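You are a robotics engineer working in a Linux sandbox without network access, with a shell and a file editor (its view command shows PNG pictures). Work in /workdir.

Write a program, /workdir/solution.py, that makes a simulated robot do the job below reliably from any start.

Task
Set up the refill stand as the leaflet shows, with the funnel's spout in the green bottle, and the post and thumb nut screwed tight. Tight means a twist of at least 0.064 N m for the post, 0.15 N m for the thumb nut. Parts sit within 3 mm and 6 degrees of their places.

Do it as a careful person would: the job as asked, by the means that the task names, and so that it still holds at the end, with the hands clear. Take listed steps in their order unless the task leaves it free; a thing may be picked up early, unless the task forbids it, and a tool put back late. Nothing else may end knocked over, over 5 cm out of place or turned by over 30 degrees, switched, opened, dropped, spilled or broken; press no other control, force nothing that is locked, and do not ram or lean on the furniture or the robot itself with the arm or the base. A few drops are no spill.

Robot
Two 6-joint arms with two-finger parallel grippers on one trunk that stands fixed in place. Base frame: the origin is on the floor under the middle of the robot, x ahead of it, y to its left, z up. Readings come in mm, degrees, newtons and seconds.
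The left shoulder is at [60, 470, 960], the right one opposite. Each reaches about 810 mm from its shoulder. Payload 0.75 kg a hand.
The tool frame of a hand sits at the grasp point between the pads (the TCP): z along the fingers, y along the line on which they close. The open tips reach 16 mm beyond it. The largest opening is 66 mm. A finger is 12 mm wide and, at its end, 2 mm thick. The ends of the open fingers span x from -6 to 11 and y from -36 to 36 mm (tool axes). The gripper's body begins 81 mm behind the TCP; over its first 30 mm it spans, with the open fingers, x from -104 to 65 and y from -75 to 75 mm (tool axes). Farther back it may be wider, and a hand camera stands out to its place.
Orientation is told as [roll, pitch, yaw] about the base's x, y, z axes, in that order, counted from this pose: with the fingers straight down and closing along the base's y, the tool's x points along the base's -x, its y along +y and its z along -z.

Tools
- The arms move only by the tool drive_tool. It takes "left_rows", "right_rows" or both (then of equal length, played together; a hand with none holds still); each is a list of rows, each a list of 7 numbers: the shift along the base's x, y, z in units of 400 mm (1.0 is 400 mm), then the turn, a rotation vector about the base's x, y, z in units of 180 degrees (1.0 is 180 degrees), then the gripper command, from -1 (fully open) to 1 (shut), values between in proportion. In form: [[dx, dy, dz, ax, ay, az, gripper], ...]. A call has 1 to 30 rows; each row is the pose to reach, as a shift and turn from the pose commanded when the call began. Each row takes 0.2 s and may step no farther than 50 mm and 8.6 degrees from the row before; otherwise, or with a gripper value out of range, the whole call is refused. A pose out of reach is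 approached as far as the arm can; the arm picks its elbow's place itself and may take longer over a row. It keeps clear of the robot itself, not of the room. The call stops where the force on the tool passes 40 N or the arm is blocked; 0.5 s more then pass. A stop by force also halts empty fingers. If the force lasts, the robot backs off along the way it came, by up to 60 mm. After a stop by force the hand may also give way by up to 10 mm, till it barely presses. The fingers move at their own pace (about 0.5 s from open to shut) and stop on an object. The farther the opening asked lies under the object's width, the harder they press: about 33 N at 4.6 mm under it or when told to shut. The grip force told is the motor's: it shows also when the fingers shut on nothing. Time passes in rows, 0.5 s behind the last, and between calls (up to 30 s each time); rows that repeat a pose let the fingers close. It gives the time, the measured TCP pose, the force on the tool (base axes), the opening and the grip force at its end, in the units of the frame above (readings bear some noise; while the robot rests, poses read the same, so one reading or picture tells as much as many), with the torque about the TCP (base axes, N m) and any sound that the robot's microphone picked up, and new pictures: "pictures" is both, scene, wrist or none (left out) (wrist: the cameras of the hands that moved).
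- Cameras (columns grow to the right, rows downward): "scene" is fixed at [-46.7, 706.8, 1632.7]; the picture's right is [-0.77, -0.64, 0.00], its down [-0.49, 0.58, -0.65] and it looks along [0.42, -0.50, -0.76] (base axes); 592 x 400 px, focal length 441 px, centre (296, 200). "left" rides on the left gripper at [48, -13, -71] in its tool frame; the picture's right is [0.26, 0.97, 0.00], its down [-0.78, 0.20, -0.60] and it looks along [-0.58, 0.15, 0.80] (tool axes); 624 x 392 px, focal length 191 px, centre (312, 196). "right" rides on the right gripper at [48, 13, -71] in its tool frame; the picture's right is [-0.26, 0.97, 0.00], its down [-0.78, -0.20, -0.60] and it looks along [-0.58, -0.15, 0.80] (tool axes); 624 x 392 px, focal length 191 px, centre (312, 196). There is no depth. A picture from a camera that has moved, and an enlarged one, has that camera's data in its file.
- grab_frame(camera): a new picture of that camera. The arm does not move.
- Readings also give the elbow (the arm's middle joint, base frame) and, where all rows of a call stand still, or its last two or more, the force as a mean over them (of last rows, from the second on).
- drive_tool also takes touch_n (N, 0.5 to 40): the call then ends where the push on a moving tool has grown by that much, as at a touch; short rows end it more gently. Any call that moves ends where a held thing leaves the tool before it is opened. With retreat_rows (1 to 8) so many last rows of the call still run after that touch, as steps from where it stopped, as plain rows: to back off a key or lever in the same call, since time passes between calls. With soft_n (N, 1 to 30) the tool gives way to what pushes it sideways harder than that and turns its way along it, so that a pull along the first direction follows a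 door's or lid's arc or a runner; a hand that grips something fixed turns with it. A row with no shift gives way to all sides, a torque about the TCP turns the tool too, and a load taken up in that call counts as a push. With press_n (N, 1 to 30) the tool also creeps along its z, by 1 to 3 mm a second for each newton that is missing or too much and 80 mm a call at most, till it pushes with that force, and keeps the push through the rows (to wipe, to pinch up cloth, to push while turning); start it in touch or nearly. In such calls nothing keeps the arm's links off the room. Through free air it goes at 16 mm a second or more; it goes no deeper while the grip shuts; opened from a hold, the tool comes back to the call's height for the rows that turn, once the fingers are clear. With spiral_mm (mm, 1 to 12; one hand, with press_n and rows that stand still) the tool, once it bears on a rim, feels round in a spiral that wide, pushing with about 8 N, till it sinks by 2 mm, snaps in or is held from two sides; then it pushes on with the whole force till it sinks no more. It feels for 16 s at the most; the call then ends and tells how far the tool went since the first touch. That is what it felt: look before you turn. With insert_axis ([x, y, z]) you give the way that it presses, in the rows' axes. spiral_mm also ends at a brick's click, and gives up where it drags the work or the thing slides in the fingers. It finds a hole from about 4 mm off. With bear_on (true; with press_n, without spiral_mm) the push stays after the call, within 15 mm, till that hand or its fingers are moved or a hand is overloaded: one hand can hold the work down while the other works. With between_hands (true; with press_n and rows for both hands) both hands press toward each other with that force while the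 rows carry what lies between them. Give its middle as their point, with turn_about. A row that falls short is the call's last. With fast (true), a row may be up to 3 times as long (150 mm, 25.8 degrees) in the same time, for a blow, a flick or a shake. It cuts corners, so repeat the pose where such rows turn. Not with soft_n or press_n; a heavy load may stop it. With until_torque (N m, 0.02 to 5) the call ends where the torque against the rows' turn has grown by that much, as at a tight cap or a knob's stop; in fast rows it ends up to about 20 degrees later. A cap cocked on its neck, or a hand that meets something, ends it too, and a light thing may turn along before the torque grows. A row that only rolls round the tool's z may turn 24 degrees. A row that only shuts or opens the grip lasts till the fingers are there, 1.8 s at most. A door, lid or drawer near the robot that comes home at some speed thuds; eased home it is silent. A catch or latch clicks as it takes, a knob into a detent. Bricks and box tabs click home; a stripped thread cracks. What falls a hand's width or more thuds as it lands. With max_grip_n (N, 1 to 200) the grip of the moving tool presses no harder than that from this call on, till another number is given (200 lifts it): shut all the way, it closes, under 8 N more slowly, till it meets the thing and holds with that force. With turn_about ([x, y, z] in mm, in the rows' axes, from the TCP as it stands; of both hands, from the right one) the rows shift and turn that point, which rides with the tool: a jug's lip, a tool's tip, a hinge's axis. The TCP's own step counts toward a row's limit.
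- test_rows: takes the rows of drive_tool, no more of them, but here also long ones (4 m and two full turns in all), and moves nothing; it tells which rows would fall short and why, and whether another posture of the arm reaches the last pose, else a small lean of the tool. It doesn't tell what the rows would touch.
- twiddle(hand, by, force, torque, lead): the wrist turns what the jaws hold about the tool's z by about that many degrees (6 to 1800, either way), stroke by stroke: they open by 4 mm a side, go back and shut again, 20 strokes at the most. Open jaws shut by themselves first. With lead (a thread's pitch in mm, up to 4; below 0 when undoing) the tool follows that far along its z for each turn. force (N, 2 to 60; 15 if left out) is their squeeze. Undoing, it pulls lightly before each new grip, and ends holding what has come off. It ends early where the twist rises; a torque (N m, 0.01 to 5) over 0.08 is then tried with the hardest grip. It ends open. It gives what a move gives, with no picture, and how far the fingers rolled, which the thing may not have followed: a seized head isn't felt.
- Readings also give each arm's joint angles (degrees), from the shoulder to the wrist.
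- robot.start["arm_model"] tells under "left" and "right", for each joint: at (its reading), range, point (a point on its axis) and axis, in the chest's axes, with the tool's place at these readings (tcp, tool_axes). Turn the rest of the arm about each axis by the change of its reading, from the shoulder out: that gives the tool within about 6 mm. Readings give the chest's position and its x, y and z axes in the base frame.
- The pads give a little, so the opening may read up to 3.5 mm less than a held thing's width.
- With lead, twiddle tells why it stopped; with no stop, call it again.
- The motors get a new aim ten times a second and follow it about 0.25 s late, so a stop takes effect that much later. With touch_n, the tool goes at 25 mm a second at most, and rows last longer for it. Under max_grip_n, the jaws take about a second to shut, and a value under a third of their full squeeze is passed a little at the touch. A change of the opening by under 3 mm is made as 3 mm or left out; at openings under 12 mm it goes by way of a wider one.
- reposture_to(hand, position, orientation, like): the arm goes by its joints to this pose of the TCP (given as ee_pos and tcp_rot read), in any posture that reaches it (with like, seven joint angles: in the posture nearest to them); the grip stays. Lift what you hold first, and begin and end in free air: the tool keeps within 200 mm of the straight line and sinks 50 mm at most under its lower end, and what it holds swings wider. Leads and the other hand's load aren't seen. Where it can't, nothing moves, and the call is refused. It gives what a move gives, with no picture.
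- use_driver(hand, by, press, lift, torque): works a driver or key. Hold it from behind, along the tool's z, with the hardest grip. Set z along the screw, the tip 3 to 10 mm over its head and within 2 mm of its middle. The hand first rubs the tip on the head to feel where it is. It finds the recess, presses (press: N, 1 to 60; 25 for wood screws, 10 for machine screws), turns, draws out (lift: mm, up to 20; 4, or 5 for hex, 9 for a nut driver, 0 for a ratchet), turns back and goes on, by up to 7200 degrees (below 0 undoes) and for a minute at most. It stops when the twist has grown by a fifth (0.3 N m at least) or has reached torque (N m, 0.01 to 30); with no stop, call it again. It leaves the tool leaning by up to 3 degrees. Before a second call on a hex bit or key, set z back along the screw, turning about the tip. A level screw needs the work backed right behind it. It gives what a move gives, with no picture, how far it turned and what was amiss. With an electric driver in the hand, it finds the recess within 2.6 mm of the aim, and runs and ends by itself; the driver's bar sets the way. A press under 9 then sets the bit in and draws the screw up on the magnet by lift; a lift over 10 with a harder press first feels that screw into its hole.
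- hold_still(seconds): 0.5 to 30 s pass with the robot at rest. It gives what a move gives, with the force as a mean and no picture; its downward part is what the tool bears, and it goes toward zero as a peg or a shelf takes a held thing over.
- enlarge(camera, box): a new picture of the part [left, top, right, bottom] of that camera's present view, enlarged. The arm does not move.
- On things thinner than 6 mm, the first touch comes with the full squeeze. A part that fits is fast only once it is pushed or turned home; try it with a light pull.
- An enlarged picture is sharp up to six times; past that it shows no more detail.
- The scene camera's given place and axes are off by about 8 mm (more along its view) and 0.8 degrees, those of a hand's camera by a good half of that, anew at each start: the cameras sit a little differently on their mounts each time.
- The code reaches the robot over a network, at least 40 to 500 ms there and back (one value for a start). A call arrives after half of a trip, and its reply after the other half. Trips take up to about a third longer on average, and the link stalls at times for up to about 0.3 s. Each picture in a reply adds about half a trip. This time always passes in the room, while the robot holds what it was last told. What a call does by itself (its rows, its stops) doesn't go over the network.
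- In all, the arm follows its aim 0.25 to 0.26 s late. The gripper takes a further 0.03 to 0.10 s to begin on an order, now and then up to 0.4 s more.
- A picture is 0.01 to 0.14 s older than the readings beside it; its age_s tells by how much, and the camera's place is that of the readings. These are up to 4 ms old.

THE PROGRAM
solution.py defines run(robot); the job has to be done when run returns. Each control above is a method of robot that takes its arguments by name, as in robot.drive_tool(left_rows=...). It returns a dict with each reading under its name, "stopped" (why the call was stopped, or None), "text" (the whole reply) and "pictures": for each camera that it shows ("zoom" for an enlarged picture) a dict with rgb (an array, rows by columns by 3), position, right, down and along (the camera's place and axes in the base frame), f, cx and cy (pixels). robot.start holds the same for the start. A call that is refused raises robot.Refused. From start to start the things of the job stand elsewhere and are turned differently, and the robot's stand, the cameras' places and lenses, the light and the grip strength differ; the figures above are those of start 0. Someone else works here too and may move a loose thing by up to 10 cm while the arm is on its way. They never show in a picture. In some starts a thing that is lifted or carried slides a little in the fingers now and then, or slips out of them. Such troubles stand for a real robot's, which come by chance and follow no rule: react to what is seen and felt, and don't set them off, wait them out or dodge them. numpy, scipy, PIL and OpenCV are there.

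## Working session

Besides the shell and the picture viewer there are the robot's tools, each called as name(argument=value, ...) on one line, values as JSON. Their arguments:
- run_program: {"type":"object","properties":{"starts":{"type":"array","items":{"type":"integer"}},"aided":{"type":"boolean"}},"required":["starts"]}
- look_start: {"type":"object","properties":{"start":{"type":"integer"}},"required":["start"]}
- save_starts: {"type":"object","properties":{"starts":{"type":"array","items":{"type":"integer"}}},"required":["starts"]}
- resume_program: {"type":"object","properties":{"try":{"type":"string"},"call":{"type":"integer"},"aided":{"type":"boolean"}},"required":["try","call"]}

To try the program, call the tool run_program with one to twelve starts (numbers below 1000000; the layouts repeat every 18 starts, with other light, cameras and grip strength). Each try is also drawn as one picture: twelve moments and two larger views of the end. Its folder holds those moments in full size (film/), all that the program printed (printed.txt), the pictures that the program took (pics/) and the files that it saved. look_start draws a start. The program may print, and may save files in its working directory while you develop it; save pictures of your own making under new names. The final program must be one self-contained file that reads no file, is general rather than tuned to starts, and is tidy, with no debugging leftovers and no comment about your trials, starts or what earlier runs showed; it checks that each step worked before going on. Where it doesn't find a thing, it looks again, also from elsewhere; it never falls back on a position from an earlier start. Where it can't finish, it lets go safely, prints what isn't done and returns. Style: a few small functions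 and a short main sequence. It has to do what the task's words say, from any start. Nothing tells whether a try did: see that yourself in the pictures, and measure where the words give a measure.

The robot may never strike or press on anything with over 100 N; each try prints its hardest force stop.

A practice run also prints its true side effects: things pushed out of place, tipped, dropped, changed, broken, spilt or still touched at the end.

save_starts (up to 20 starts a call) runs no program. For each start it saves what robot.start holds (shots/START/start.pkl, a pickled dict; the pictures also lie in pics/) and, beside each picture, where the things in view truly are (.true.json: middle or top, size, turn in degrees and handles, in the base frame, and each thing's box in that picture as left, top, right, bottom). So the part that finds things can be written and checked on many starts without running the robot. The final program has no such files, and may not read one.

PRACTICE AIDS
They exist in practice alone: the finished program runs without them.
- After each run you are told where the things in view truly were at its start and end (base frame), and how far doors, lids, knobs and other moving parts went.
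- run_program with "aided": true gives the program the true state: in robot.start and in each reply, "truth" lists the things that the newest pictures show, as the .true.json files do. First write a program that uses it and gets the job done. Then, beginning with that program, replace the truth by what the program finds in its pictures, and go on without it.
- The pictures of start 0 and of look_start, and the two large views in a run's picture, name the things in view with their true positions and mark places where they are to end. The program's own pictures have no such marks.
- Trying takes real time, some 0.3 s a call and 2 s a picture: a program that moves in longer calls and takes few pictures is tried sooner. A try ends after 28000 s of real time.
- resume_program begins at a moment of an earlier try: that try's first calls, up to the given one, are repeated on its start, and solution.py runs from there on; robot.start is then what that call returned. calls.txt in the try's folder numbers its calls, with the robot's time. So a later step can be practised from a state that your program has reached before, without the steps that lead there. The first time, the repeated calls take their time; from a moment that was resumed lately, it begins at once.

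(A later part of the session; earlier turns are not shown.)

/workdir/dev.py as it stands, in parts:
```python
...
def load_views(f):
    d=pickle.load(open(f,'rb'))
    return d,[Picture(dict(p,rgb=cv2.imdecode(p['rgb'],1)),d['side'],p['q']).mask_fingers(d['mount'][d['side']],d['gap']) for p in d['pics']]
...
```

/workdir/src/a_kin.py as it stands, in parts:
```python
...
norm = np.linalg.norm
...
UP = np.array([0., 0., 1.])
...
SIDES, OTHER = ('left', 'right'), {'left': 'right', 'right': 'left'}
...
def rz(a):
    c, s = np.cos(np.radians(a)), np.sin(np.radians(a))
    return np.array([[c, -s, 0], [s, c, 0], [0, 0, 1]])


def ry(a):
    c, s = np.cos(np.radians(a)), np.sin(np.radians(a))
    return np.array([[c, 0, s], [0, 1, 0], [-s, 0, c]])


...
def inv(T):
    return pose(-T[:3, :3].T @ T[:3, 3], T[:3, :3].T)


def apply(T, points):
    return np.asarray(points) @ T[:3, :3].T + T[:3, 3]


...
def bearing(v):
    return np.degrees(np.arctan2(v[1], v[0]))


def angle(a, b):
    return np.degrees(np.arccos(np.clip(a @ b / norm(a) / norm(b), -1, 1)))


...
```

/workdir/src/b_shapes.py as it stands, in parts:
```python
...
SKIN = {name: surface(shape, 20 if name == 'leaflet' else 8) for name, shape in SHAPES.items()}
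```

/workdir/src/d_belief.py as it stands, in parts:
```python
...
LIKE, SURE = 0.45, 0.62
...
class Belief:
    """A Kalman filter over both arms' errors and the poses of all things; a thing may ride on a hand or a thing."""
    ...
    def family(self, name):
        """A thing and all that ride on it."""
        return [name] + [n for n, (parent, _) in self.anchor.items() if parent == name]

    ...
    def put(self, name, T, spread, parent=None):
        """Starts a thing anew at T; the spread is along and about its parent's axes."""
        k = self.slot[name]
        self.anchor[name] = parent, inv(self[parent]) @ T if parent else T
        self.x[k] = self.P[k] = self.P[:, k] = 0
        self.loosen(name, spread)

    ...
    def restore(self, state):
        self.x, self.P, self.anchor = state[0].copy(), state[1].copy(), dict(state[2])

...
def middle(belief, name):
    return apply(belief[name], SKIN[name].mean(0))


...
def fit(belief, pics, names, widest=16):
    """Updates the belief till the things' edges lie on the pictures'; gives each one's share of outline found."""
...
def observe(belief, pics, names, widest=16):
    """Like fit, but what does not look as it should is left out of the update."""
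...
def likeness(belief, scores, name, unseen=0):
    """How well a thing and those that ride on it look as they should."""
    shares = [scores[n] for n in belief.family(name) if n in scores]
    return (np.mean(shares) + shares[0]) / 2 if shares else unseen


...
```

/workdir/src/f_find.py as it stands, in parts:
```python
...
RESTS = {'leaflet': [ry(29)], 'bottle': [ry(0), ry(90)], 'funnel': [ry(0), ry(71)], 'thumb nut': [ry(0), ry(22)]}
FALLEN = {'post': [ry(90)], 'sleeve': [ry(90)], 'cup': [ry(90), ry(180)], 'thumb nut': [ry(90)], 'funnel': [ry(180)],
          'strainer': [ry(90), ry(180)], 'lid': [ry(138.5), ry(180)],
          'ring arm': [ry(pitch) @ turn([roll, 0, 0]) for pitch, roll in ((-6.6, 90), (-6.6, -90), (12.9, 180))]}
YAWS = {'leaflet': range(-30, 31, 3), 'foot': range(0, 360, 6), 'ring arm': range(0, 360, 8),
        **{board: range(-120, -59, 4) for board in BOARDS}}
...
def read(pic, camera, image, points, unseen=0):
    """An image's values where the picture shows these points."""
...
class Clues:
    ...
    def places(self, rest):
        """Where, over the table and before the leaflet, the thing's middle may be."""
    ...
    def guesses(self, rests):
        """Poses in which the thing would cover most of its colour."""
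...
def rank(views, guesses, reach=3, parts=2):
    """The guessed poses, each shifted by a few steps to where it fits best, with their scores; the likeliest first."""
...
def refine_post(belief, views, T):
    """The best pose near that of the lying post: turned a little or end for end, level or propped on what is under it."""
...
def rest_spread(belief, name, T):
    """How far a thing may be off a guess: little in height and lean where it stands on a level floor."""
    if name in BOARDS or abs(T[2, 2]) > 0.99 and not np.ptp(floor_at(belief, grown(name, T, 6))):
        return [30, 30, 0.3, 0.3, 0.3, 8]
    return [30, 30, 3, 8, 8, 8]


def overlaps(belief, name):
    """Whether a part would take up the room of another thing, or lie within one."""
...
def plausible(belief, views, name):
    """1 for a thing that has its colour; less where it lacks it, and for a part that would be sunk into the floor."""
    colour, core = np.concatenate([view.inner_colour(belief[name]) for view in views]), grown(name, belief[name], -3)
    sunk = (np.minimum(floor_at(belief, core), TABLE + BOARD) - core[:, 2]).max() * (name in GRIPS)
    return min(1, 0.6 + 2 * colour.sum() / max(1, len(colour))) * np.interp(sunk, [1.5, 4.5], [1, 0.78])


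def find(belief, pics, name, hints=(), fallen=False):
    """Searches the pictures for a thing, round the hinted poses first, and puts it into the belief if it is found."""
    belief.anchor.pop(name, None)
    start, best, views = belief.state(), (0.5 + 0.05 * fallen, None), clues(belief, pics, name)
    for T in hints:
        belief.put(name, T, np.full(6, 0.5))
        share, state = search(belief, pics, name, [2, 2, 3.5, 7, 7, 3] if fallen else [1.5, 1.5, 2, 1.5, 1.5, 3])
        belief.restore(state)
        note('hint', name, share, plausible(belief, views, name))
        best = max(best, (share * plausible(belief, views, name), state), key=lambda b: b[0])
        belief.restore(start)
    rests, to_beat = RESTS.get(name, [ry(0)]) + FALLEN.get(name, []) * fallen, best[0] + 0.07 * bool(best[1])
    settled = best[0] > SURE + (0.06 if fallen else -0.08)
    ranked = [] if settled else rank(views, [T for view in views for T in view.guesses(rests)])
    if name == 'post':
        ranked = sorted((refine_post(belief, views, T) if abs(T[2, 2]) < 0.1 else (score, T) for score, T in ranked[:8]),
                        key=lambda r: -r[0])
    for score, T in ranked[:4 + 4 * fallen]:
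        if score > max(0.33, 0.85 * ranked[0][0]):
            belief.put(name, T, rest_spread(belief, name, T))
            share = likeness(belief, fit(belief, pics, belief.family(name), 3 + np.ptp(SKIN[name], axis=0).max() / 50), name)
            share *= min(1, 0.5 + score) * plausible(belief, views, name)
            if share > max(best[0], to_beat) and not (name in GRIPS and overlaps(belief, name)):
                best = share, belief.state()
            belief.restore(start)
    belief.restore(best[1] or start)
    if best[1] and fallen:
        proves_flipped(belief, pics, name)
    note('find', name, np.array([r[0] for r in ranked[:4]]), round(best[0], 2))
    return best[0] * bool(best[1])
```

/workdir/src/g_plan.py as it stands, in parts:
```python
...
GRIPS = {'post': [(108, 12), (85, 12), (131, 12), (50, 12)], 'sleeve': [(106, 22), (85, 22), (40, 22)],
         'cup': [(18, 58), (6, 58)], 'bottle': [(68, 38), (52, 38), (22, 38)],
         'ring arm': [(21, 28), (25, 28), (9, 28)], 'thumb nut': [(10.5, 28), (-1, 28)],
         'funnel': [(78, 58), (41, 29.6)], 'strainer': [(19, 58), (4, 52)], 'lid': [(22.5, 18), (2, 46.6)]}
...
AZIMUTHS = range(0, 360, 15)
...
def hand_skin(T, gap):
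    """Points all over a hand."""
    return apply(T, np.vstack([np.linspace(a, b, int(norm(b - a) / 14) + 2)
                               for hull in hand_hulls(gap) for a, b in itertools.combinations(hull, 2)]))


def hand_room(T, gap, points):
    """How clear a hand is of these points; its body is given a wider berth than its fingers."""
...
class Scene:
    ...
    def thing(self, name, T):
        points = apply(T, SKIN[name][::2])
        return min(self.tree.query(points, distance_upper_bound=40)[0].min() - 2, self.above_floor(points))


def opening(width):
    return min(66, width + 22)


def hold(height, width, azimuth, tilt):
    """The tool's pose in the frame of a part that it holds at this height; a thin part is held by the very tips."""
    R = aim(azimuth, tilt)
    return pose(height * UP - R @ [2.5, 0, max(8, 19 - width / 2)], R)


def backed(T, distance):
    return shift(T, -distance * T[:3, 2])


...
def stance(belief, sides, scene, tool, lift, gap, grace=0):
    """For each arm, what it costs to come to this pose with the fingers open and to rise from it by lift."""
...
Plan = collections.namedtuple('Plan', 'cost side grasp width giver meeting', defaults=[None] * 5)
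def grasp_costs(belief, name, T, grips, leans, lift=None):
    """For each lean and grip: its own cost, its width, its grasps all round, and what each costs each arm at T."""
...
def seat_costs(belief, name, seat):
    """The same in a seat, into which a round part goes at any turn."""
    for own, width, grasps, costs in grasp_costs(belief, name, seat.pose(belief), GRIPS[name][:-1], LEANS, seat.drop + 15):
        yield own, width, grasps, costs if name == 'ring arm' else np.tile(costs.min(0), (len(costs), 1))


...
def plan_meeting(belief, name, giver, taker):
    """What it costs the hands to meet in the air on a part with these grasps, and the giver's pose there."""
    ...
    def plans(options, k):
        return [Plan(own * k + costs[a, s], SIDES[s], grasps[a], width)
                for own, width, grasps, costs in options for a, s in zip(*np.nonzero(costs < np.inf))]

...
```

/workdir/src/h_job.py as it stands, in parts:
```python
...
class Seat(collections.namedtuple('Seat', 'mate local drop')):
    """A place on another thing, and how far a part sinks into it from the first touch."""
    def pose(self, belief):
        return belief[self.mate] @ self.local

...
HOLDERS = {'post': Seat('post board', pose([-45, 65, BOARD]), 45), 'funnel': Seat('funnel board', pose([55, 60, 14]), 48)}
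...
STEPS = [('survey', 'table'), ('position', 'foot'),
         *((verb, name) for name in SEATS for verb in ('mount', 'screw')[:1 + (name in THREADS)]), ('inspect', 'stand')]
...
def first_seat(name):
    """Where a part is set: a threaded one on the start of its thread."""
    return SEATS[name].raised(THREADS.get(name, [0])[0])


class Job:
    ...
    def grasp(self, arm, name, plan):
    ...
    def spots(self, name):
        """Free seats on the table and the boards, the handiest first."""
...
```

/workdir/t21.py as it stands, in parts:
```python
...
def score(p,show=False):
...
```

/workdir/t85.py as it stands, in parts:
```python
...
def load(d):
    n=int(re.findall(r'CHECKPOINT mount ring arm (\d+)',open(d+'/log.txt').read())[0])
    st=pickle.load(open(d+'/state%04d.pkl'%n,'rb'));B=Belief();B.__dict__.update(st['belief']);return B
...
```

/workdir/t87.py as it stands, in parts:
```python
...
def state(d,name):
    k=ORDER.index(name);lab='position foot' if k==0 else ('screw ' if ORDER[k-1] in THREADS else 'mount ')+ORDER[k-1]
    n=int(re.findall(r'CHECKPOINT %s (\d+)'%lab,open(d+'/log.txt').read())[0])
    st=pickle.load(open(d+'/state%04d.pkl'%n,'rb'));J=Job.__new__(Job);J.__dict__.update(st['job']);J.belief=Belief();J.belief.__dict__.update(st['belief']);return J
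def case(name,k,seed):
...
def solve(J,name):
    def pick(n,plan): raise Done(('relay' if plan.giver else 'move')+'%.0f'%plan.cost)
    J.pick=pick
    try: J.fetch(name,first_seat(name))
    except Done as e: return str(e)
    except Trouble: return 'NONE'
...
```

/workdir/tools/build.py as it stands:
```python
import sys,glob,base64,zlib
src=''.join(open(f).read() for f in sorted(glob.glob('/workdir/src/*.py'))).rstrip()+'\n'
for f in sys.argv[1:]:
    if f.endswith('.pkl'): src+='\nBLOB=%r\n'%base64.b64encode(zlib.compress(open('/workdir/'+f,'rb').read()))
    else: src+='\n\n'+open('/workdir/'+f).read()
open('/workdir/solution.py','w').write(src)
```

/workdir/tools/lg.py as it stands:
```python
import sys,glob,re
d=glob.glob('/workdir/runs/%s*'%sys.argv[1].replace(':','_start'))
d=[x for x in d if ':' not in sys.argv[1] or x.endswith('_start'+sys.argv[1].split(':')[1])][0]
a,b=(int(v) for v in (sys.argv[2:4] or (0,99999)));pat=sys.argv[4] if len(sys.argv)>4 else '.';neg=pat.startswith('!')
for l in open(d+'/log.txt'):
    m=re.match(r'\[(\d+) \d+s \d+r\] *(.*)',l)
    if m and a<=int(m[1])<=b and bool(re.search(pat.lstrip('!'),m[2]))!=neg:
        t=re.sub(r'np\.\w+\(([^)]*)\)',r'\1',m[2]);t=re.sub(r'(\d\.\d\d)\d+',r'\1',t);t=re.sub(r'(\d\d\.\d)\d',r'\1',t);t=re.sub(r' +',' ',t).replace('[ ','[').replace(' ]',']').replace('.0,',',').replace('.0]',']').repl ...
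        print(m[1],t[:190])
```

```bash
cd /workdir; tail -n 2 v/cover.txt; cat > t88.py <<'EOF'
from t87 import *
CASES=[('cup',0,101),('ring arm',0,102),('ring arm',0,104),('ring arm',0,105),('ring arm',1,100),('ring arm',1,101),('ring arm',1,104),('ring arm',1,105),('ring arm',1,106),('ring arm',1,109),('thumb nut',0,101),('thumb nut',0,104),('funnel',0,105),('strainer',0,101),('lid',0,101)]
def job(a):
    J,d=case(*a);B=J.belief;n=a[0];out=[str(a),str(middle(B,n)),'yaw%.0f foot%.0f'%(bearing(B[n][:,0]),bearing(B['foot'][:,0]))]
    L=range(-165,181,15);g=GRIPS[n];ok=[]
    for (t,(h,w)),(own,_,gr,c) in zip(itertools.product(L,g),grasp_costs(B,n,B[n],g,L)):
        if np.isfinite(c).any(): ok.append('%d/%g:%d,%d'%(t,h,*np.isfinite(c).sum(0)))
    return ' '.join(out+ok)
if __name__=='__main__':
    import multiprocessing as mp
    print(SIDES)
    with mp.Pool(2) as p:
        for r in p.imap(job,CASES): print(r[:330],flush=True)
EOF
python3 t88.py; grep -n "hold(" src/*.py | cut -c1-160
```

```text
lid 0 relay4 NONE relay7 relay5 relay5 relay7 relay5 relay7 relay6 relay15 222s
lid 1 relay4 relay10 relay7 relay4 relay8 relay7 relay4 relay7 relay5 relay4 164s
('left', 'right')
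('cup', 0, 101) [190.4  26.5 779. ] yaw106 foot167
('ring arm', 0, 102) [ 501.1 -343.6  774. ] yaw-113 foot46
('ring arm', 0, 104) [ 358.3 -191.3  774. ] yaw135 foot90
('ring arm', 0, 105) [ 496.4 -260.8  774. ] yaw103 foot47 -90/25:0,1 -75/21:0,1 -75/25:0,1 90/25:0,1
('ring arm', 1, 100) [ 422.4 -174.   774. ] yaw47 foot177 -90/25:0,2 -75/21:0,2 -75/25:0,1 -60/21:0,1 -60/25:0,1 75/21:0,1 75/25:0,1 90/25:0,1
('ring arm', 1, 101) [ 215.3 -300.3  774. ] yaw133 foot167
('ring arm', 1, 104) [ 358.3 -191.3  774. ] yaw135 foot90
('ring arm', 1, 105) [ 496.4 -260.8  774. ] yaw103 foot47 -90/25:0,2 -75/21:0,2 -75/25:0,2 -60/21:0,1 -60/25:0,1 -45/21:0,1 -45/25:0,1 60/25:0,1 75/21:0,1 75/25:0,1
('ring arm', 1, 106) [ 383.7 -432.8  774. ] yaw25 foot131 -90/25:0,2 -75/21:0,2 -75/25:0,2 -60/21:0,2 -60/25:0,2 -45/25:0,1 60/25:0,2 75/21:0,2 75/25:0,2 90/25:0,1
('ring arm', 1, 109) [ 326.4 -259.1  768. ] yaw-0 foot151 -90/25:0,2 -75/21:0,2 -75/25:0,2 -60/21:0,1 -60/25:0,1 60/25:0,2 75/21:0,2 75/25:0,2 90/25:0,1
('thumb nut', 0, 101) [ 196.7 -141.8  764. ] yaw106 foot167
('thumb nut', 0, 104) [ 242.  -242.4  770. ] yaw79 foot91
('funnel', 0, 105) [588.6 101.9 773.7] yaw-130 foot48
('strainer', 0, 101) [195.6 -22.8 779. ] yaw106 foot167
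('lid', 0, 101) [189.1   4.8 769. ] yaw-74 foot167
src/g_plan.py:69:def hold(height, width, azimuth, tilt):
src/g_plan.py:112:        grasps = [hold(height, width, azimuth, tilt) for azimuth in AZIMUTHS]
src/g_plan.py:188:    options = [shift(hold(5, 46, a, tilt), [RECESS - STUD, 0, 0]) for a in AZIMUTHS for tilt in (-45, -55, -65, 75, 90)]
```

```bash
cd /workdir; cat > e.py <<'EOF'
from tools.sub import sub
sub('g_plan',"""TWIST_GRIPS =""","""BAR = 46, 11.3  # how far along its bar, and how thick, the ring arm is held when it lies on its side
TWIST_GRIPS =""")
sub('g_plan',"""        grasps = [hold(height, width, azimuth, tilt) for azimuth in AZIMUTHS]
        costs = np.array([stance(belief, SIDES, scene, T @ G, lift, opening(width)) for G in grasps])
        if apply(T, height * UP)[2]""","""        frame, azimuths = (pose(width / 2 * UP, ry(90)), [90]) if (height, width) == BAR else (np.eye(4), AZIMUTHS)
        grasps = [frame @ hold(height, width, azimuth, tilt) for azimuth in azimuths]
        costs = np.array([stance(belief, SIDES, scene, T @ G, lift, opening(width)) for G in grasps])
        if apply(T @ frame, height * UP)[2]""")
sub('g_plan',"[90]) if (height","(90, 270)) if (height")
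sub('g_plan',"""    givers = plans(grasp_costs(belief, name, start, GRIPS[name], range(-165, 181, 15)), 0)
""","""    grips = GRIPS[name] + [BAR] * (name == 'ring arm')
    givers = plans(grasp_costs(belief, name, start, grips, range(-165, 181, 15)), 0)
""")
EOF
python3 e.py; grep -n "def load" -A12 dev.py | head -50; (python3 t87.py 10 'ring arm')
```

```text
24:def loadpic(f):
25-    d=json.load(open(f[:-4]+'.json'));d['rgb']=cv2.imread(f)[...,::-1].copy();return Picture(d)
26-SURVEY=(18,20,22,23,24,26,29,31,33,34)
27-def survey_log(s): return pickle.load(open(f'/workdir/runs/013_start{s}/log.pkl','rb'))
28-def layout(s):
29-    TR={}
30-    for f in glob.glob(f'/workdir/shots/{s%18}/pics/*.true.json'):
31-        d=json.load(open(f));d=d if isinstance(d,list) else d.get('things') or list(d.values())[0]
32-        for t in d:
33-            if t['name'] in SH and 'size' in t: TR[SH[t['name']]]=t
34-    return TR
35-def rundir(run): return sorted(glob.glob(f'/workdir/runs/{run.replace(":","_start")}*'),key=len)[0]
36:def load_look(run,n,when='after'):
37-    d=pickle.load(open(f'{rundir(run)}/look{n:04d}.pkl','rb'));B=Belief();B.restore(d[when]);B.motors=d['motors'];B.mount=d['mount']
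38-    pics=[Picture(dict(p,rgb=cv2.imdecode(p['rgb'],1)),d['side'],d['q']).mask_fingers(B.mount[d['side']],d['gap']) for p in d['pics']]
39-    return B,pics,d
40:def load_views(f):
41-    d=pickle.load(open(f,'rb'))
42-    return d,[Picture(dict(p,rgb=cv2.imdecode(p['rgb'],1)),d['side'],p['q']).mask_fingers(d['mount'][d['side']],d['gap']) for p in d['pics']]
43-def ideal(s,parts=True):
44-    B=Belief();TR=layout(s)
45-    for n,t in TR.items():
46-        if n in BOARDS+('leaflet',) or parts: B.put(n,truth_pose(t),[1]*6)
47-    for side in SHOULDER: B.motors[side]=inverse(side,parking(side))
48-    return B
49-def seat_of(B,name):
50-    mate,x,z,_=SEATS[name];return B[mate]@pose([x,0,z])
51-def ideal(s,parts=True):
52-    B=Belief();TR=layout(s)
ring arm 0 move22 move38 relay17 move24 NONE NONE move25 move29 move26 move23 54s
ring arm 1 NONE NONE move42 move31 relay10 relay10 NONE move27 move21 relay6 144s
ring arm 2 relay5 relay8 relay6 relay15 relay5 relay6 relay11 relay2 relay4 relay9 162s
```

```bash
cd /workdir; cat > t88.py <<'EOF'
from t87 import *
CASES=[('ring arm',0,104),('ring arm',0,105),('ring arm',1,100),('ring arm',1,101),('ring arm',1,106),('ring arm',1,109)]
def job(a):
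    J,d=case(*a);B=J.belief;n=a[0];out=[str(a),str(middle(B,n)),'yaw%.0f foot%.0f'%(bearing(B[n][:,0]),bearing(B['foot'][:,0]))]
    L=range(-165,181,15);g=[BAR];ok=[];gv=[]
    for (t,(h,w)),(own,_,gr,c) in zip(itertools.product(L,g),grasp_costs(B,n,B[n],g,L)):
        if np.isfinite(c).any(): ok.append('%d:%d,%d'%(t,*np.isfinite(c).sum(0)));gv+=[Plan(c[a,s],SIDES[s],gr[a],w) for a,s in zip(*np.nonzero(c<np.inf))]
    tk=[Plan(own+c[a,s],SIDES[s],gr[a],w) for own,w,gr,c in seat_costs(B,n,first_seat(n)) for a,s in zip(*np.nonzero(c<np.inf))]
    out+=ok+['takers l %d r %d'%tuple(sum(t.side==s for t in tk) for s in SIDES)]
    m=[]
    for giver in gv:
        skin=np.vstack([hand_skin(giver.grasp,gap) for gap in (giver.width,opening(giver.width))])
        c=[t for t in tk if t.side!=giver.side and giver.grasp[:3,2]@t.grasp[:3,2]<.1]
        f=[t for t in c if all(hand_room(backed(t.grasp,back),gap,skin)>7 for back,gap in((0,t.width),(0,opening(t.width)),(25,66)))]
        m.append('%d/%d/%d'%(len(c),len(f),sum(plan_meeting(B,n,giver,t)[0]<np.inf for t in f[::max(1,len(f)//5)])))
    return ' '.join(out+m)
if __name__=='__main__':
    import multiprocessing as mp
    with mp.Pool(2) as p:
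        for r in p.imap(job,CASES): print(r[:400],flush=True)
EOF
python3 t88.py
```

```text
('ring arm', 0, 104) [ 358.3 -191.3  774. ] yaw135 foot90 -105:0,1 -90:0,1 90:0,1 105:0,1 takers l 75 r 409 33/0/0 23/0/0 23/0/0 33/0/0
('ring arm', 0, 105) [ 496.4 -260.8  774. ] yaw103 foot47 -120:0,1 -105:0,1 -90:0,1 -75:0,1 -60:0,1 75:0,1 90:0,1 105:0,1 120:0,1 135:0,1 takers l 64 r 360 3/0/0 0/0/0 0/0/0 0/0/0 0/0/0 0/0/0 0/0/0 0/0/0 3/0/0 14/0/0
('ring arm', 1, 100) [ 422.4 -174.   774. ] yaw47 foot177 -105:0,1 60:0,1 75:0,1 90:0,1 105:0,1 takers l 93 r 326 16/0/0 0/0/0 0/0/0 6/0/0 16/0/0
('ring arm', 1, 101) [ 215.3 -300.3  774. ] yaw133 foot167 120:0,1 135:0,1 takers l 76 r 398 26/0/0 33/0/0
('ring arm', 1, 106) [ 383.7 -432.8  774. ] yaw25 foot131 -120:0,1 -90:0,1 -75:0,1 75:0,1 90:0,1 120:0,1 takers l 25 r 429 18/0/0 9/0/0 2/0/0 2/0/0 9/0/0 18/0/0
('ring arm', 1, 109) [ 326.4 -259.1  768. ] yaw-0 foot151 -90:0,1 -75:0,1 -60:0,1 -45:0,1 60:0,1 75:0,1 90:0,1 105:0,1 120:0,1 takers l 36 r 358 6/0/0 2/0/0 0/0/0 0/0/0 0/0/0 2/0/0 6/0/0 14/0/0 16/0/0
```

```bash
cd /workdir; cat > e.py <<'EOF'
from tools.sub import sub
sub('h','''    def spots(self, name):
        """Free seats on the table and the boards, the handiest first."""''','''    def spots(self, name, near):
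        """Free seats for a part on the table and the boards; first those with room round them and near that thing."""''')
sub('h',"norm(places - belief[name][:3, 3], axis=1) / 12","norm(places - belief[near][:3, 3], axis=1) / 12")
sub('h',"""        while len(out) < 6 and score.max() > -np.inf and name not in HOLDERS:
            place = places[score.argmax()]
            out += [Seat('post board', inv(belief['post board']) @ pose(place, rz(yaw)), 3)
                    for yaw in range(0, 360, 90 if name == 'ring arm' else 360)]
""","""        yaws = (0, 90, 180, 270) if name == 'ring arm' else [0]
        while len(out) < 4 + 2 * len(yaws) and score.max() > -np.inf and name not in HOLDERS:
            place = places[score.argmax()]
            out += [Seat('post board', inv(belief['post board']) @ pose(place, rz(yaw)), 3) for yaw in yaws]
""")
sub('h',"""        for planner, spot in itertools.product(planners, self.spots(name)):
""","""        for planner, spot in ((p, spot) for p in planners for spot in self.spots(name, name if p is plan_move else 'foot')):
""")
sub('h',"self.spots(arm.held) if","self.spots(arm.held, arm.held) if")
EOF
python3 e.py; cat > t89.py <<'EOF'
from t87 import *
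CASES=[('ring arm',0,104),('ring arm',0,105),('ring arm',1,100),('ring arm',1,101),('ring arm',1,106),('ring arm',1,109)]
def job(a):
    t=time.time();J,d=case(*a);return a,solve(J,a[0]),int(time.time()-t)
if __name__=='__main__':
    import multiprocessing as mp
    with mp.Pool(2) as p:
        for r in p.imap(job,CASES): print(r,flush=True)
EOF
python3 t89.py; ls runs/056_start146/views* runs/056_start150/state* | tr '\n' ' '
```

```text
(('ring arm', 0, 104), 'NONE', 17)
(('ring arm', 0, 105), 'NONE', 17)
(('ring arm', 1, 100), 'NONE', 17)
(('ring arm', 1, 101), 'NONE', 18)
(('ring arm', 1, 106), 'NONE', 18)
(('ring arm', 1, 109), 'relay6', 88)
runs/056_start146/views0022.pkl runs/056_start146/views0041.pkl runs/056_start146/views0137.pkl runs/056_start146/views0152.pkl runs/056_start146/views0169.pkl runs/056_start146/views0190.pkl runs/056_start146/views0205.pkl runs/056_start146/views0219.pkl runs/056_start146/views0233.pkl runs/056_start146/views0248.pkl runs/056_start146/views0279.pkl runs/056_start146/views0294.pkl runs/056_start146/views0309.pkl runs/056_start146/views0323.pkl runs/056_start146/views0337.pkl runs/056_start146/views0351.pkl runs/056_start146/views0365.pkl runs/056_start146/views0379.pkl runs/056_start146/views0393.pkl runs/056_start146/views0407.pkl runs/056_start146/views0422.pkl runs/056_start146/views0444.pkl runs/056_start146/views0459.pkl runs/056_start146/views0475.pkl runs/056_start150/state0042.pkl runs/056_start150/state0043.pkl runs/056_start150/state0108.pkl runs/056_start150/state0253.pkl runs/056_start150/state0367.pkl runs/056_start150/state0390.pkl runs/056_start150/state0450.pkl runs/056_start150/state0526.pkl runs/056_start150/state0549.pkl runs/056_start150/state0566.pkl runs/056_start150/state0579.pkl runs/056_start150/state0580.pkl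 runs/056_start150/state0593.pkl runs/056_start150/state0594.pkl runs/056_start150/state0607.pkl runs/056_start150/state0608.pkl runs/056_start150/state0621.pkl runs/056_start150/state0622.pkl runs/056_start150/state0635.pkl runs/056_start150/state0636.pkl runs/056_start150/state0649.pkl runs/056_start150/state0650.pkl runs/056_start150/state0663.pkl runs/056_start150/state0664.pkl runs/056_start150/state0677.pkl runs/056_start150/state0678.pkl runs/056_start150/state0691.pkl runs/056_start150/state0692.pkl runs/056_start150/state0705.pkl runs/056_start150/state0706.pkl runs/056_start150/state0719.pkl runs/056_start150/state0720.pkl runs/056_start150/state0733.pkl runs/056_start150/state0734.pkl runs/056_start150/state0747.pkl 
```

```bash
cd /workdir; sed -i 's/^BAR = 46, 11.3/BAR = 54, 11.3/' src/g_plan.py; python3 t88.py | cut -c1-330; python3 t89.py
```

```text
('ring arm', 0, 104) [ 358.3 -191.3  774. ] yaw135 foot90 -120:0,1 -105:0,1 -90:0,1 90:0,1 105:0,1 takers l 75 r 409 37/0/0 33/0/0 23/0/0 23/0/0 33/0/0
('ring arm', 0, 105) [ 496.4 -260.8  774. ] yaw103 foot47 -120:0,1 -105:0,1 -90:0,1 -75:0,1 -60:0,1 75:0,1 90:0,1 105:0,1 120:0,1 135:0,1 takers l 64 r 360 3/0/0 0/0/0 0/0/0 0/0/0 0/0/0 0/0/0 0/0/0 0/0/0 3/0/0 14/0/0
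('ring arm', 1, 100) [ 422.4 -174.   774. ] yaw47 foot177 -105:0,1 75:0,1 90:0,1 105:0,1 takers l 93 r 326 16/0/0 0/0/0 6/0/0 16/0/0
('ring arm', 1, 101) [ 215.3 -300.3  774. ] yaw133 foot167 takers l 76 r 398
('ring arm', 1, 106) [ 383.7 -432.8  774. ] yaw25 foot131 -120:0,1 -90:0,1 -75:0,1 75:0,1 90:0,1 takers l 25 r 429 18/0/0 9/0/0 2/0/0 2/0/0 9/0/0
('ring arm', 1, 109) [ 326.4 -259.1  768. ] yaw-0 foot151 -90:0,1 -75:0,1 -60:0,1 -45:0,1 75:0,1 90:0,1 105:0,1 120:0,1 takers l 36 r 358 6/0/0 2/0/0 0/0/0 0/0/0 2/0/0 6/0/0 14/0/0 16/0/0
(('ring arm', 0, 104), 'NONE', 16)
(('ring arm', 0, 105), 'NONE', 16)
(('ring arm', 1, 100), 'NONE', 16)
(('ring arm', 1, 101), 'NONE', 17)
(('ring arm', 1, 106), 'NONE', 17)
(('ring arm', 1, 109), 'relay6', 94)
```

```bash
cd /workdir; cat > t90.py <<'EOF'
from t87 import *
for a,t in (90,90),(270,90),(90,-90),(90,105):
    G=pose(5.65*UP,ry(90))@hold(54,11.3,a,t);print(G[:3].round(1).tolist())
    skin=np.vstack([hand_skin(G,gap) for gap in (11.3,opening(11.3))])
    for tt in 0,20: print(tt,np.array([min(hand_room(backed(hold(21,28,az,tt),back),gap,skin) for back,gap in((0,28),(0,50),(25,66))) for az in range(0,360,30)]))
J,d=case('ring arm',1,100);B=J.belief;n='ring arm'
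for spot in J.spots(n,'foot'):
    c=next(seat_costs(B,n,spot));print(spot.pose(B)[:3,3],np.isfinite(c[3]).sum(0))
EOF
python3 t90.py
```

```text
[[-1.0, -0.0, 0.0, 56.5], [0.0, 0.0, 1.0, -13.4], [-0.0, 1.0, -0.0, 5.7]]
0 [12.7  2.2 -0.2  8.2 13.1 23.2 18.8 -1.8  6.3 13.3 18.9 25.3]
20 [28.4 10.4 -6.1 -2.4 -3.3  4.   5.9 -0.7  7.  14.4 20.3 33. ]
[[-1.0, 0.0, 0.0, 56.5], [-0.0, -0.0, -1.0, 13.4], [-0.0, -1.0, 0.0, 5.7]]
0 [12.7 25.3 18.9 13.3  6.3 -1.8 18.8 23.2 13.1  8.2 -0.2  2.2]
20 [28.4 33.  20.3 14.4  7.  -0.7  5.9  4.  -3.3 -2.4 -6.1 10.4]
[[1.0, -0.0, -0.0, 51.5], [-0.0, 0.0, -1.0, 13.4], [0.0, 1.0, 0.0, 5.7]]
0 [13.6 28.7 20.4 14.6  9.6  3.7 18.5 23.8 13.8 11.8  3.1  5.2]
20 [27.7 34.3 21.8 15.7  8.8  2.1  4.   1.6 -1.  -2.4 -2.4 11. ]
[[-1.0, -0.0, 0.3, 53.0], [0.3, 0.0, 1.0, -13.5], [-0.0, 1.0, -0.0, 5.7]]
0 [ 6.1 -3.8 -0.6  6.1 10.  15.1  6.1 -5.1  5.3 11.  16.2 13.9]
20 [  9.9   0.6  -7.4 -13.   -6.3   0.8  -6.3  -1.1   4.1  12.5  20.3  22. ]
```

```bash
cd /workdir; cat > e.py <<'EOF'
from tools.sub import sub
sub('h',"""        rim = places[:, None] + [rz(a)[:, 0] * (np.abs(SKIN[name][:, 0]).max() + 10) for a in range(0, 360, 30)]
""","""        radius = np.ptp(SKIN[name][:, 0]) / 2
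        centred = pose([radius - SKIN[name][:, 0].max(), 0, 0])
        rim = places[:, None] + [rz(a)[:, 0] * (radius + 10) for a in range(0, 360, 30)]
""")
sub('h',"query(places[:, :2])[0] - np.abs(SKIN[name][:, 0]).max()","query(places[:, :2])[0] - radius")
sub('h',"@ pose(place, rz(yaw)), 3) for yaw in yaws]","@ pose(place, rz(yaw)) @ centred, 3) for yaw in yaws]")
sub('g_plan',"BAR = 54, 11.3","BAR = 50, 11.3")
EOF
python3 e.py; python3 t90.py | tail -n 12 | tr '\n' ';'; python3 t89.py
```

```text
[340.5  85.  750. ] [22  0];[384.   41.5 750. ] [19  0];[427.5  85.  750. ] [22  0];[384.  128.5 750. ] [22  0];[ 370.5 -245.   756. ] [ 0 22];[ 414.  -288.5  756. ] [ 0 22];[ 457.5 -245.   756. ] [ 0 22];[ 414.  -201.5  756. ] [ 0 22];[220.5  85.  750. ] [2 2];[264.   41.5 750. ] [22 22];[307.5  85.  750. ] [22  0];[264.  128.5 750. ] [22  0];(('ring arm', 0, 104), 'relay6', 98)
(('ring arm', 0, 105), 'NONE', 72)
(('ring arm', 1, 100), 'relay6', 113)
(('ring arm', 1, 101), 'NONE', 216)
(('ring arm', 1, 106), 'relay19', 161)
(('ring arm', 1, 109), 'relay6', 149)
```

```bash
cd /workdir; cat > exp.py <<'EOF'
STEPS[:] = STEPS[:STEPS.index(('mount', 'ring arm')) + 1]
EOF
python3 tools/build.py devlog.py runs/056_start150/state0549.pkl exp.py
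cat > t91.py <<'EOF'
from dev import *
import dev,time
def job(a):
    f,extra=a
    FALLEN['post']=[ry(90)]+extra
    d,pics=load_views(f);B=Belief();B.restore(d['state']);B.motors=d['motors'];B.mount=d['mount']
    B.anchor.pop('post',None)
    observe(B,pics,[n for n in B.anchor if n!='leaflet']);t=time.time()
    s=find(B,pics,'post',[],True);tr=d['truth']['post']
    return f[5:],len(extra),'%.2f'%s,s and (apply(B['post'],83*UP)-tr['centre']).round(0),s and round(angle(B['post'][:3,2],UP)),tr['tilt'],int(time.time()-t)
if __name__=='__main__':
    import multiprocessing as mp
    fs=['runs/056_start146/views%04d.pkl'%n for n in (137,152,169,190,219,233)]
    with mp.Pool(2) as p:
        for r in p.imap(job,[(f,e) for f in fs for e in ([],[ry(62),ry(118)])]): print(*r,flush=True)
EOF
head -12 dev.py; OMP_NUM_THREADS=1 timeout 560 python3 t91.py
```

```text
import pickle,sys,json,glob,time
for _f in sorted(glob.glob('/workdir/src/*.py')): exec(compile(open(_f).read(),_f,'exec'))
np.set_printoptions(precision=2,suppress=True,linewidth=170)
SH={'stand foot':'foot','spacer sleeve':'sleeve','ring arm':'ring arm','bottle cup':'cup','refill bottle':'bottle','funnel lid':'lid','thumb nut':'thumb nut','post board':'post board','funnel board':'funnel board','funnel':'funnel','post':'post','strainer':'strainer','refill stand leaflet':'leaflet'}
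def truth_pose(t):
    if 'leaflet' in t['name']:
        R=rz(t['yaw']+90);return pose(np.r_[t['centre'][:2],750]+R@[-94,0,0],R@ry(29))
    R=rz(t['yaw']);off=np.array([43.5 if t['name']=='ring arm' else 0,0,t['size'][2]/2])
    p=np.array(t['centre'])-R@off
    if not t['tilt']: p[2]=t['foot_top_z'][0]
    return pose(p,R)
def draw(pic,cam,world,sc=2,names=None):
056_start146/views0137.pkl 0 0.00 0.0 0.0 63 7
056_start146/views0137.pkl 2 0.70 [-1.  8.  3.] 65 63 13
056_start146/views0152.pkl 0 0.00 0.0 0.0 63 11
056_start146/views0152.pkl 2 0.00 0.0 0.0 63 21
056_start146/views0169.pkl 0 0.58 [ 31. -24. -26.] 93 63 12
056_start146/views0169.pkl 2 0.63 [ 5.  5. -4.] 64 63 28
056_start146/views0190.pkl 0 0.00 0.0 0.0 63 9
056_start146/views0190.pkl 2 0.69 [1. 6. 1.] 63 63 10
056_start146/views0219.pkl 0 0.00 0.0 0.0 63 8
056_start146/views0219.pkl 2 0.00 0.0 0.0 63 11
056_start146/views0233.pkl 0 0.00 0.0 0.0 63 7
056_start146/views0233.pkl 2 0.65 [ 72. -27.   7.] 58 63 11
```

resume_program(try="runs/056_start150", call=549, aided=true)

```text
start 150: the program ran to its end; ended at 966 s after 88 calls; force stops 0; side effects: none; picture: runs/057_start150/film.png
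truly, at the start (base frame, mm): stand foot middle [364.0, -51.0, 765.0], turned 91.0 degrees; spacer sleeve middle [421.0, -344.0, 815.0], turned -81.0 degrees; ring arm middle [302.0, -418.0, 769.0], turned -40.0 degrees; bottle cup middle [280.0, 263.0, 768.0], turned 48.0 degrees; refill bottle middle [501.0, 253.0, 769.0], turned 84.0 degrees; funnel middle [409.0, 163.0, 798.0], turned 128.0 degrees; strainer middle [243.0, 137.0, 766.0], turned 92.0 degrees; funnel lid middle [319.0, 177.0, 770.0], turned -93.0 degrees; post middle [406.0, -245.0, 839.0], turned -81.0 degrees; thumb nut middle [255.0, -247.0, 763.0], turned 34.0 degrees; funnel board middle [323.0, 177.0, 781.0], turned -93.0 degrees; post board middle [348.0, -299.0, 775.0], turned -81.0 degrees; refill stand leaflet middle [629.0, 109.0, 883.0], turned -98.0 degrees; crumpled wet wipe middle [594.0, -226.0, 762.0], its own corners [[528.0, -187.0, 778.0], [560.0, -263.0, 753.0], [630.0, -280.0, 770.0], [619.0, -183.0, 753.0]], 54% lying open; fresh wet wipe middle [639.0, -341.0, 760.0], its own corners [[564.0, -323.0, 760.0], [564.0, -360.0, 760.0], [714.0, -360.0, 760.0], [714.0, -322.0, 760.0]], 65% lying open; pack of wet wipes middle [640.0, -342.0, 759.0]
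truly, at the end (base frame, mm): stand foot middle [364.0, -54.0, 765.0], turned 89.0 degrees; spacer sleeve middle [363.0, -104.0, 825.0], turned 95.0 degrees; ring arm middle [364.0, -60.0, 898.0], turned 89.0 degrees; bottle cup middle [365.0, -26.0, 772.0], turned -97.0 degrees; refill bottle middle [365.0, -25.0, 810.0], turned -6.0 degrees; funnel middle [409.0, 163.0, 798.0], turned 128.0 degrees; strainer middle [243.0, 137.0, 766.0], turned 92.0 degrees; funnel lid middle [319.0, 177.0, 770.0], turned -93.0 degrees; post middle [363.0, -104.0, 849.0], turned 176.0 degrees; thumb nut middle [255.0, -247.0, 763.0], turned 34.0 degrees; post board middle [348.0, -299.0, 775.0], turned -82.0 degrees; funnel board middle [323.0, 177.0, 781.0], turned -93.0 degrees
The stand is set up.
```

```bash
cd /workdir; python3 tools/lg.py 057:150 549 999 'plan|in hand|sits|seen|TROUBLE' | head; cat > e.py <<'EOF'
from tools.sub import sub
sub('f',"FALLEN = {'post': [ry(90)], 'sleeve': [ry(90)], 'cup': [ry(90), ry(180)], 'thumb nut': [ry(90)], 'funnel': [ry(180)],\n          'strainer'","FALLEN = {'post': [ry(90), ry(62), ry(118)], 'sleeve': [ry(90)], 'cup': [ry(90), ry(180)], 'thumb nut': [ry(90)],\n          'funnel': [ry(180)], 'strainer'")
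EOF
python3 e.py; cat > t92.py <<'EOF'
from t91 import *
import re
fs=[]
for f in sorted(glob.glob('runs/0[45]*/log.txt')):
    if '056_start146' in f: continue
    for n in re.findall(r'\[(\d+) \d+s \d+r\] find post \[',open(f).read()):
        g=f[:-7]+'views%04d.pkl'%int(n)
        if int(n)>45 and glob.glob(g): fs.append(g)
fs=[f for f in dict.fromkeys(fs) if (pickle.load(open(f,'rb'))['truth'].get('post') or {}).get('tilt',0)>40][-16:]
if __name__=='__main__':
    import multiprocessing as mp
    with mp.Pool(2) as p:
        rs=p.map(job,[(f,e) for f in fs for e in ([],[ry(62),ry(118)])],1)
        for a,b in zip(rs[::2],rs[1::2]): print(a[0][:-4],a[5],'|',*a[2:5],'|',*b[2:5])
EOF
OMP_NUM_THREADS=1 timeout 570 python3 t92.py; echo "STEPS[:] = STEPS[:3]" > exp.py;  python3 tools/build.py devlog.py runs/056_start146/state0121.pkl exp.py
```

```text
566 sits ring arm [-235.6 48. -115.6] 89.2 -116.5
566 plan ring arm (8.93, 'left') 30.0 28 relay
566 plan ring arm (2.88, 'right') 90.0 11.3 None
582 in hand [-44.2 5.41 25.2] [-0. -1. -0.04] 11.3
608 in hand [15.2 0.1 28.8] [-0.51 -0.01 -0.86] 26.2
629 seen [-0.82 0.23 0.09] 0.82
635 sits ring arm [-0.81 0.67 0.86] 1.12 -0.22
047_start129/views0217 90 | 0.62 [-2. -2.  0.] 91 | 0.00 0.0 0.0
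050_start149/views0125 90 | 0.80 [-2.  1.  2.] 91 | 0.80 [-2.  1.  2.] 91
050_start149/views0158 90 | 0.72 [-1.  1.  2.] 91 | 0.72 [-1.  1.  2.] 91
050_start149/views0184 90 | 0.00 0.0 0.0 | 0.00 0.0 0.0
050_start149/views0199 90 | 0.00 0.0 0.0 | 0.00 0.0 0.0
050_start149/views0215 90 | 0.61 [-1.  0. -1.] 92 | 0.61 [-1.  0. -1.] 92
050_start149/views0229 90 | 0.00 0.0 0.0 | 0.67 [-145.  -47.   26.] 110
050_start149/views0244 90 | 0.76 [-0.  1.  1.] 92 | 0.76 [-0.  1.  1.] 92
050_start149/views0270 90 | 0.79 [-2.  1.  1.] 93 | 0.79 [-2.  1.  1.] 93
050_start149/views0297 90 | 0.78 [-2.  1.  0.] 94 | 0.78 [-2.  1.  0.] 94
050_start149/views0312 90 | 0.00 0.0 0.0 | 0.00 0.0 0.0
050_start149/views0337 90 | 0.79 [-2.  1.  1.] 93 | 0.79 [-2.  1.  1.] 93
050_start149/views0368 90 | 0.77 [-1.  1.  1.] 93 | 0.77 [-1.  1.  1.] 93
050_start149/views0431 95 | 0.76 [-1.  1. -0.] 95 | 0.76 [-1.  1. -0.] 95
051_start149/views0126 90 | 0.80 [-2.  1.  2.] 90 | 0.80 [-2.  1.  2.] 90
056_start152/views0082 90 | 0.71 [ 14. -44.  -0.] 85 | 0.57 [130. 160.  21.] 63
```

resume_program(try="runs/056_start146", call=121, aided=true)

```text
start 146: the program ran to its end; ended at 373 s after 126 calls; force stops 0; side effects: none; picture: runs/058_start146/film.png
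truly, at the start (base frame, mm): stand foot middle [392.0, -19.0, 765.0], turned -180.0 degrees; spacer sleeve middle [480.0, -275.0, 815.0], turned -87.0 degrees; ring arm middle [342.0, -280.0, 771.0], turned 99.0 degrees; bottle cup middle [325.0, 374.0, 768.0], turned -87.0 degrees; refill bottle middle [400.0, 364.0, 802.0], turned -177.0 degrees; funnel middle [472.0, 256.0, 798.0], turned 82.0 degrees; strainer middle [317.0, 188.0, 766.0], turned -34.0 degrees; funnel lid middle [483.0, 159.0, 769.0], turned -29.0 degrees; post middle [476.0, -175.0, 839.0], turned -87.0 degrees; thumb nut middle [316.0, -175.0, 763.0], turned -110.0 degrees; post board middle [413.0, -223.0, 775.0], turned -87.0 degrees; funnel board middle [377.0, 273.0, 781.0], turned -93.0 degrees; crumpled wet wipe middle [644.0, -126.0, 762.0], its own corners [[578.0, -87.0, 778.0], [610.0, -163.0, 753.0], [680.0, -180.0, 770.0], [669.0, -83.0, 753.0]], 54% lying open; refill stand leaflet middle [671.0, 287.0, 883.0], turned -94.0 degrees; fresh wet wipe middle [690.0, -241.0, 760.0], its own corners [[614.0, -222.0, 760.0], [615.0, -260.0, 760.0], [765.0, -260.0, 760.0], [764.0, -222.0, 760.0]], 65% lying open
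truly, at the end (base frame, mm): stand foot middle [343.0, -63.0, 765.0], turned 165.0 degrees; spacer sleeve middle [479.0, -279.0, 815.0], turned -87.0 degrees; ring arm middle [341.0, -286.0, 771.0], turned 100.0 degrees; bottle cup middle [325.0, 374.0, 768.0], turned -87.0 degrees; refill bottle middle [400.0, 364.0, 802.0], turned -177.0 degrees; funnel middle [472.0, 256.0, 798.0], turned 82.0 degrees; strainer middle [317.0, 188.0, 766.0], turned -34.0 degrees; funnel lid middle [483.0, 159.0, 769.0], turned -29.0 degrees; post middle [391.0, -76.0, 853.0], turned -74.0 degrees; thumb nut middle [315.0, -180.0, 763.0], turned -110.0 degrees; funnel board middle [377.0, 273.0, 781.0], turned -93.0 degrees; post board middle [411.0, -228.0, 775.0], turned -87.0 degrees
The stand is set up.
```

```bash
cd /workdir; python3 - <<'EOF'
from tools.sub import sub
sub('f',"FALLEN = {'post': [ry(90), ry(62), ry(118)], 'sleeve': [ry(90)], 'cup': [ry(90), ry(180)], 'thumb nut': [ry(90)],\n          'funnel': [ry(180)], 'strainer'","FALLEN = {'post': [ry(90)], 'sleeve': [ry(90)], 'cup': [ry(90), ry(180)], 'thumb nut': [ry(90)], 'funnel': [ry(180)],\n          'strainer'")
sub('f',"YAWS = {","LEANING = [ry(62), ry(118)]  # the post, with one end up on something\nYAWS = {")
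s=open('src/f_find.py').read()
a=s.index("    rests, to_beat = RESTS");b=s.index("    belief.restore(best[1] or start)")
s=s[:a]+"""    if best[0] <= SURE + (0.06 if fallen else -0.08):
        best = try_rests(belief, views, name, RESTS.get(name, [ry(0)]) + FALLEN.get(name, []) * fallen, 4 + 4 * fallen, best)
    if best[0] < SURE and fallen and name == 'post':
        best = try_rests(belief, views, name, LEANING, 6, best)
"""+s[b:]
s=s.replace("np.array([r[0] for r in ranked[:4]]), ","")
s=s.replace('''def find(belief''','''def try_rests(belief, views, name, rests, tries, best):
    """The score and the state for a thing resting anywhere in one of these ways, or the best so far if that is as good."""
    start, to_beat, pics = belief.state(), best[0] + 0.07 * bool(best[1]), [view.pic for view in views]
    ranked = rank(views, [T for view in views for T in view.guesses(rests)])
    if name == 'post':
        ranked = sorted((refine_post(belief, views, T) if abs(T[2, 2]) < 0.1 else (score, T) for score, T in ranked[:8]),
                        key=lambda r: -r[0])
    for score, T in ranked[:tries]:
        if score > max(0.33, 0.85 * ranked[0][0]):
            belief.put(name, T, rest_spread(belief, name, T))
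            share = likeness(belief, fit(belief, pics, belief.family(name), 3 + np.ptp(SKIN[name], axis=0).max() / 50), name)
            share *= min(1, 0.5 + score) * plausible(belief, views, name)
            if share > max(best[0], to_beat) and not (name in GRIPS and overlaps(belief, name)):
                best = share, belief.state()
            belief.restore(start)
    return best


def find(belief''')
open('src/f_find.py','w').write(s)
EOF
tail -n 22 src/f_find.py; sed -i "s/for e in (\[\],\[ry(62),ry(118)\])/for e in ([],)/" t91.py; OMP_NUM_THREADS=1 timeout 400 python3 t91.py;  python3 tools/lg.py 056:151 350 800 'DROP|TROUBLE|sleeve err|find|plan' | head -50 | cut -c1-120
```

```text
def find(belief, pics, name, hints=(), fallen=False):
    """Searches the pictures for a thing, round the hinted poses first, and puts it into the belief if it is found."""
    belief.anchor.pop(name, None)
    start, best, views = belief.state(), (0.5 + 0.05 * fallen, None), clues(belief, pics, name)
    for T in hints:
        belief.put(name, T, np.full(6, 0.5))
        share, state = search(belief, pics, name, [2, 2, 3.5, 7, 7, 3] if fallen else [1.5, 1.5, 2, 1.5, 1.5, 3])
        belief.restore(state)
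        note('hint', name, share, plausible(belief, views, name))
        best = max(best, (share * plausible(belief, views, name), state), key=lambda b: b[0])
        belief.restore(start)
    if best[0] <= SURE + (0.06 if fallen else -0.08):
        best = try_rests(belief, views, name, RESTS.get(name, [ry(0)]) + FALLEN.get(name, []) * fallen, 4 + 4 * fallen, best)
    if best[0] < SURE and fallen and name == 'post':
        best = try_rests(belief, views, name, LEANING, 6, best)
    belief.restore(best[1] or start)
    if best[1] and fallen:
        proves_flipped(belief, pics, name)
    note('find', name, round(best[0], 2))
    return best[0] * bool(best[1])


056_start146/views0137.pkl 0 0.70 [-1.  8.  3.] 65 63 13
056_start146/views0152.pkl 0 0.00 0.0 0.0 63 23
056_start146/views0169.pkl 0 0.58 [ 31. -24. -26.] 93 63 21
056_start146/views0190.pkl 0 0.69 [1. 6. 1.] 63 63 10
056_start146/views0219.pkl 0 0.00 0.0 0.0 63 13
056_start146/views0233.pkl 0 0.65 [ 72. -27.   7.] 58 63 12
352 find sleeve [0.44 0.38 0.38 0.38] 0.55
352 TROUBLE the sleeve is not found sleeve
366 find sleeve [0.4 0.38 0.38 0.37] 0.55
381 find sleeve [0.4 0.4 0.4 0.38] 0.55
397 find sleeve [0.44 0.42 0.41 0.39] 0.55
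397 TROUBLE the sleeve is not found sleeve
411 find sleeve [0.41 0.39 0.38 0.38] 0.55
426 find sleeve [0.41 0.38 0.38 0.37] 0.55
442 find sleeve [0.44 0.42 0.4 0.36] 0.56
442 sleeve err [26.6 -63.9 -47.6] tilt 92.7/62 yaw -126.1/-84.0 [611, -316, 809] @ 442
442 plan sleeve (5.86, 'left') 60.0 22 relay
442 plan sleeve (6.11, 'right') 120.0 22 None
448 TROUBLE the sleeve is not where it was sleeve
464 find sleeve [0.39 0.37 0.33 0.33] 0.55
479 find sleeve [0.39 0.38 0.37 0.37] 0.56
479 sleeve err [-50.6 511.1 -42.4] tilt 91.4/60 yaw -104.2/-90.0 [611, -304, 809] @ 479
479 plan sleeve (27, 'left') 75.0 22 None
485 TROUBLE the sleeve is not where it was sleeve
500 find sleeve [0.33 0.32 0.32 0.29] 0.55
515 find sleeve [0.42 0.41 0.41 0.36] 0.55
515 sleeve err [58.6 -55.8 -35.5] tilt 82.5/60 yaw 59.0/-90.0 [611, -304, 809] @ 515
515 plan sleeve (17.8, 'left') 45.0 22 relay
515 plan sleeve (18, 'right') 135.0 22 None
521 TROUBLE the sleeve is not where it was sleeve
536 find sleeve [0.36 0.31 0.31 0.3] 0.55
551 find sleeve [0.44 0.41 0.4 0.39] 0.55
567 find sleeve [0.44 0.44 0.43 0.41] 0.71
567 sleeve err [20.0 -32.5 -26.8] tilt 81.0/50 yaw -29.5/-99.0 [613, -300, 802] @ 567
567 plan sleeve (2.69, 'left') 60.0 22 relay
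567 plan sleeve (2.94, 'right') 120.0 22 None
574 TROUBLE the sleeve is not where it was sleeve
590 find sleeve [0.45 0.43 0.43 0.42] 0.55
605 find sleeve [0.4 0.39 0.39 0.38] 0.55
621 find sleeve [0.44 0.42 0.41 0.41] 0.63
621 sleeve err [21.0 -32.6 -26.8] tilt 80.5/50 yaw -38.5/-142.0 [618, -296, 802] @ 621
621 plan sleeve (2.58, 'left') 60.0 22 relay
621 plan sleeve (2.83, 'right') 120.0 22 None
628 TROUBLE the sleeve is not where it was sleeve
644 find sleeve [0.46 0.45 0.44 0.44] 0.55
659 find sleeve [0.41 0.4 0.39 0.39] 0.55
675 find sleeve [0.43 0.39 0.38 0.37] 0.71
675 sleeve err [18.7 -29.3 -26.9] tilt 80.2/50 yaw -15.6/178.0 [623, -294, 802] @ 675
675 plan sleeve (2.42, 'left') 60.0 22 relay
675 plan sleeve (2.67, 'right') 120.0 22 None
682 TROUBLE the sleeve is not where it was sleeve
698 find sleeve [0.46 0.46 0.46 0.43] 0.55
713 find sleeve [0.42 0.42 0.4 0.39] 0.55
729 find sleeve [0.41 0.4 0.39 0.38] 0.60
729 sleeve err [18.2 -26.1 -25.1] tilt 80.2/50 yaw -19.8/142.0 [626, -288, 802] @ 729
729 plan sleeve (2.79, 'left') 60.0 22 relay
```

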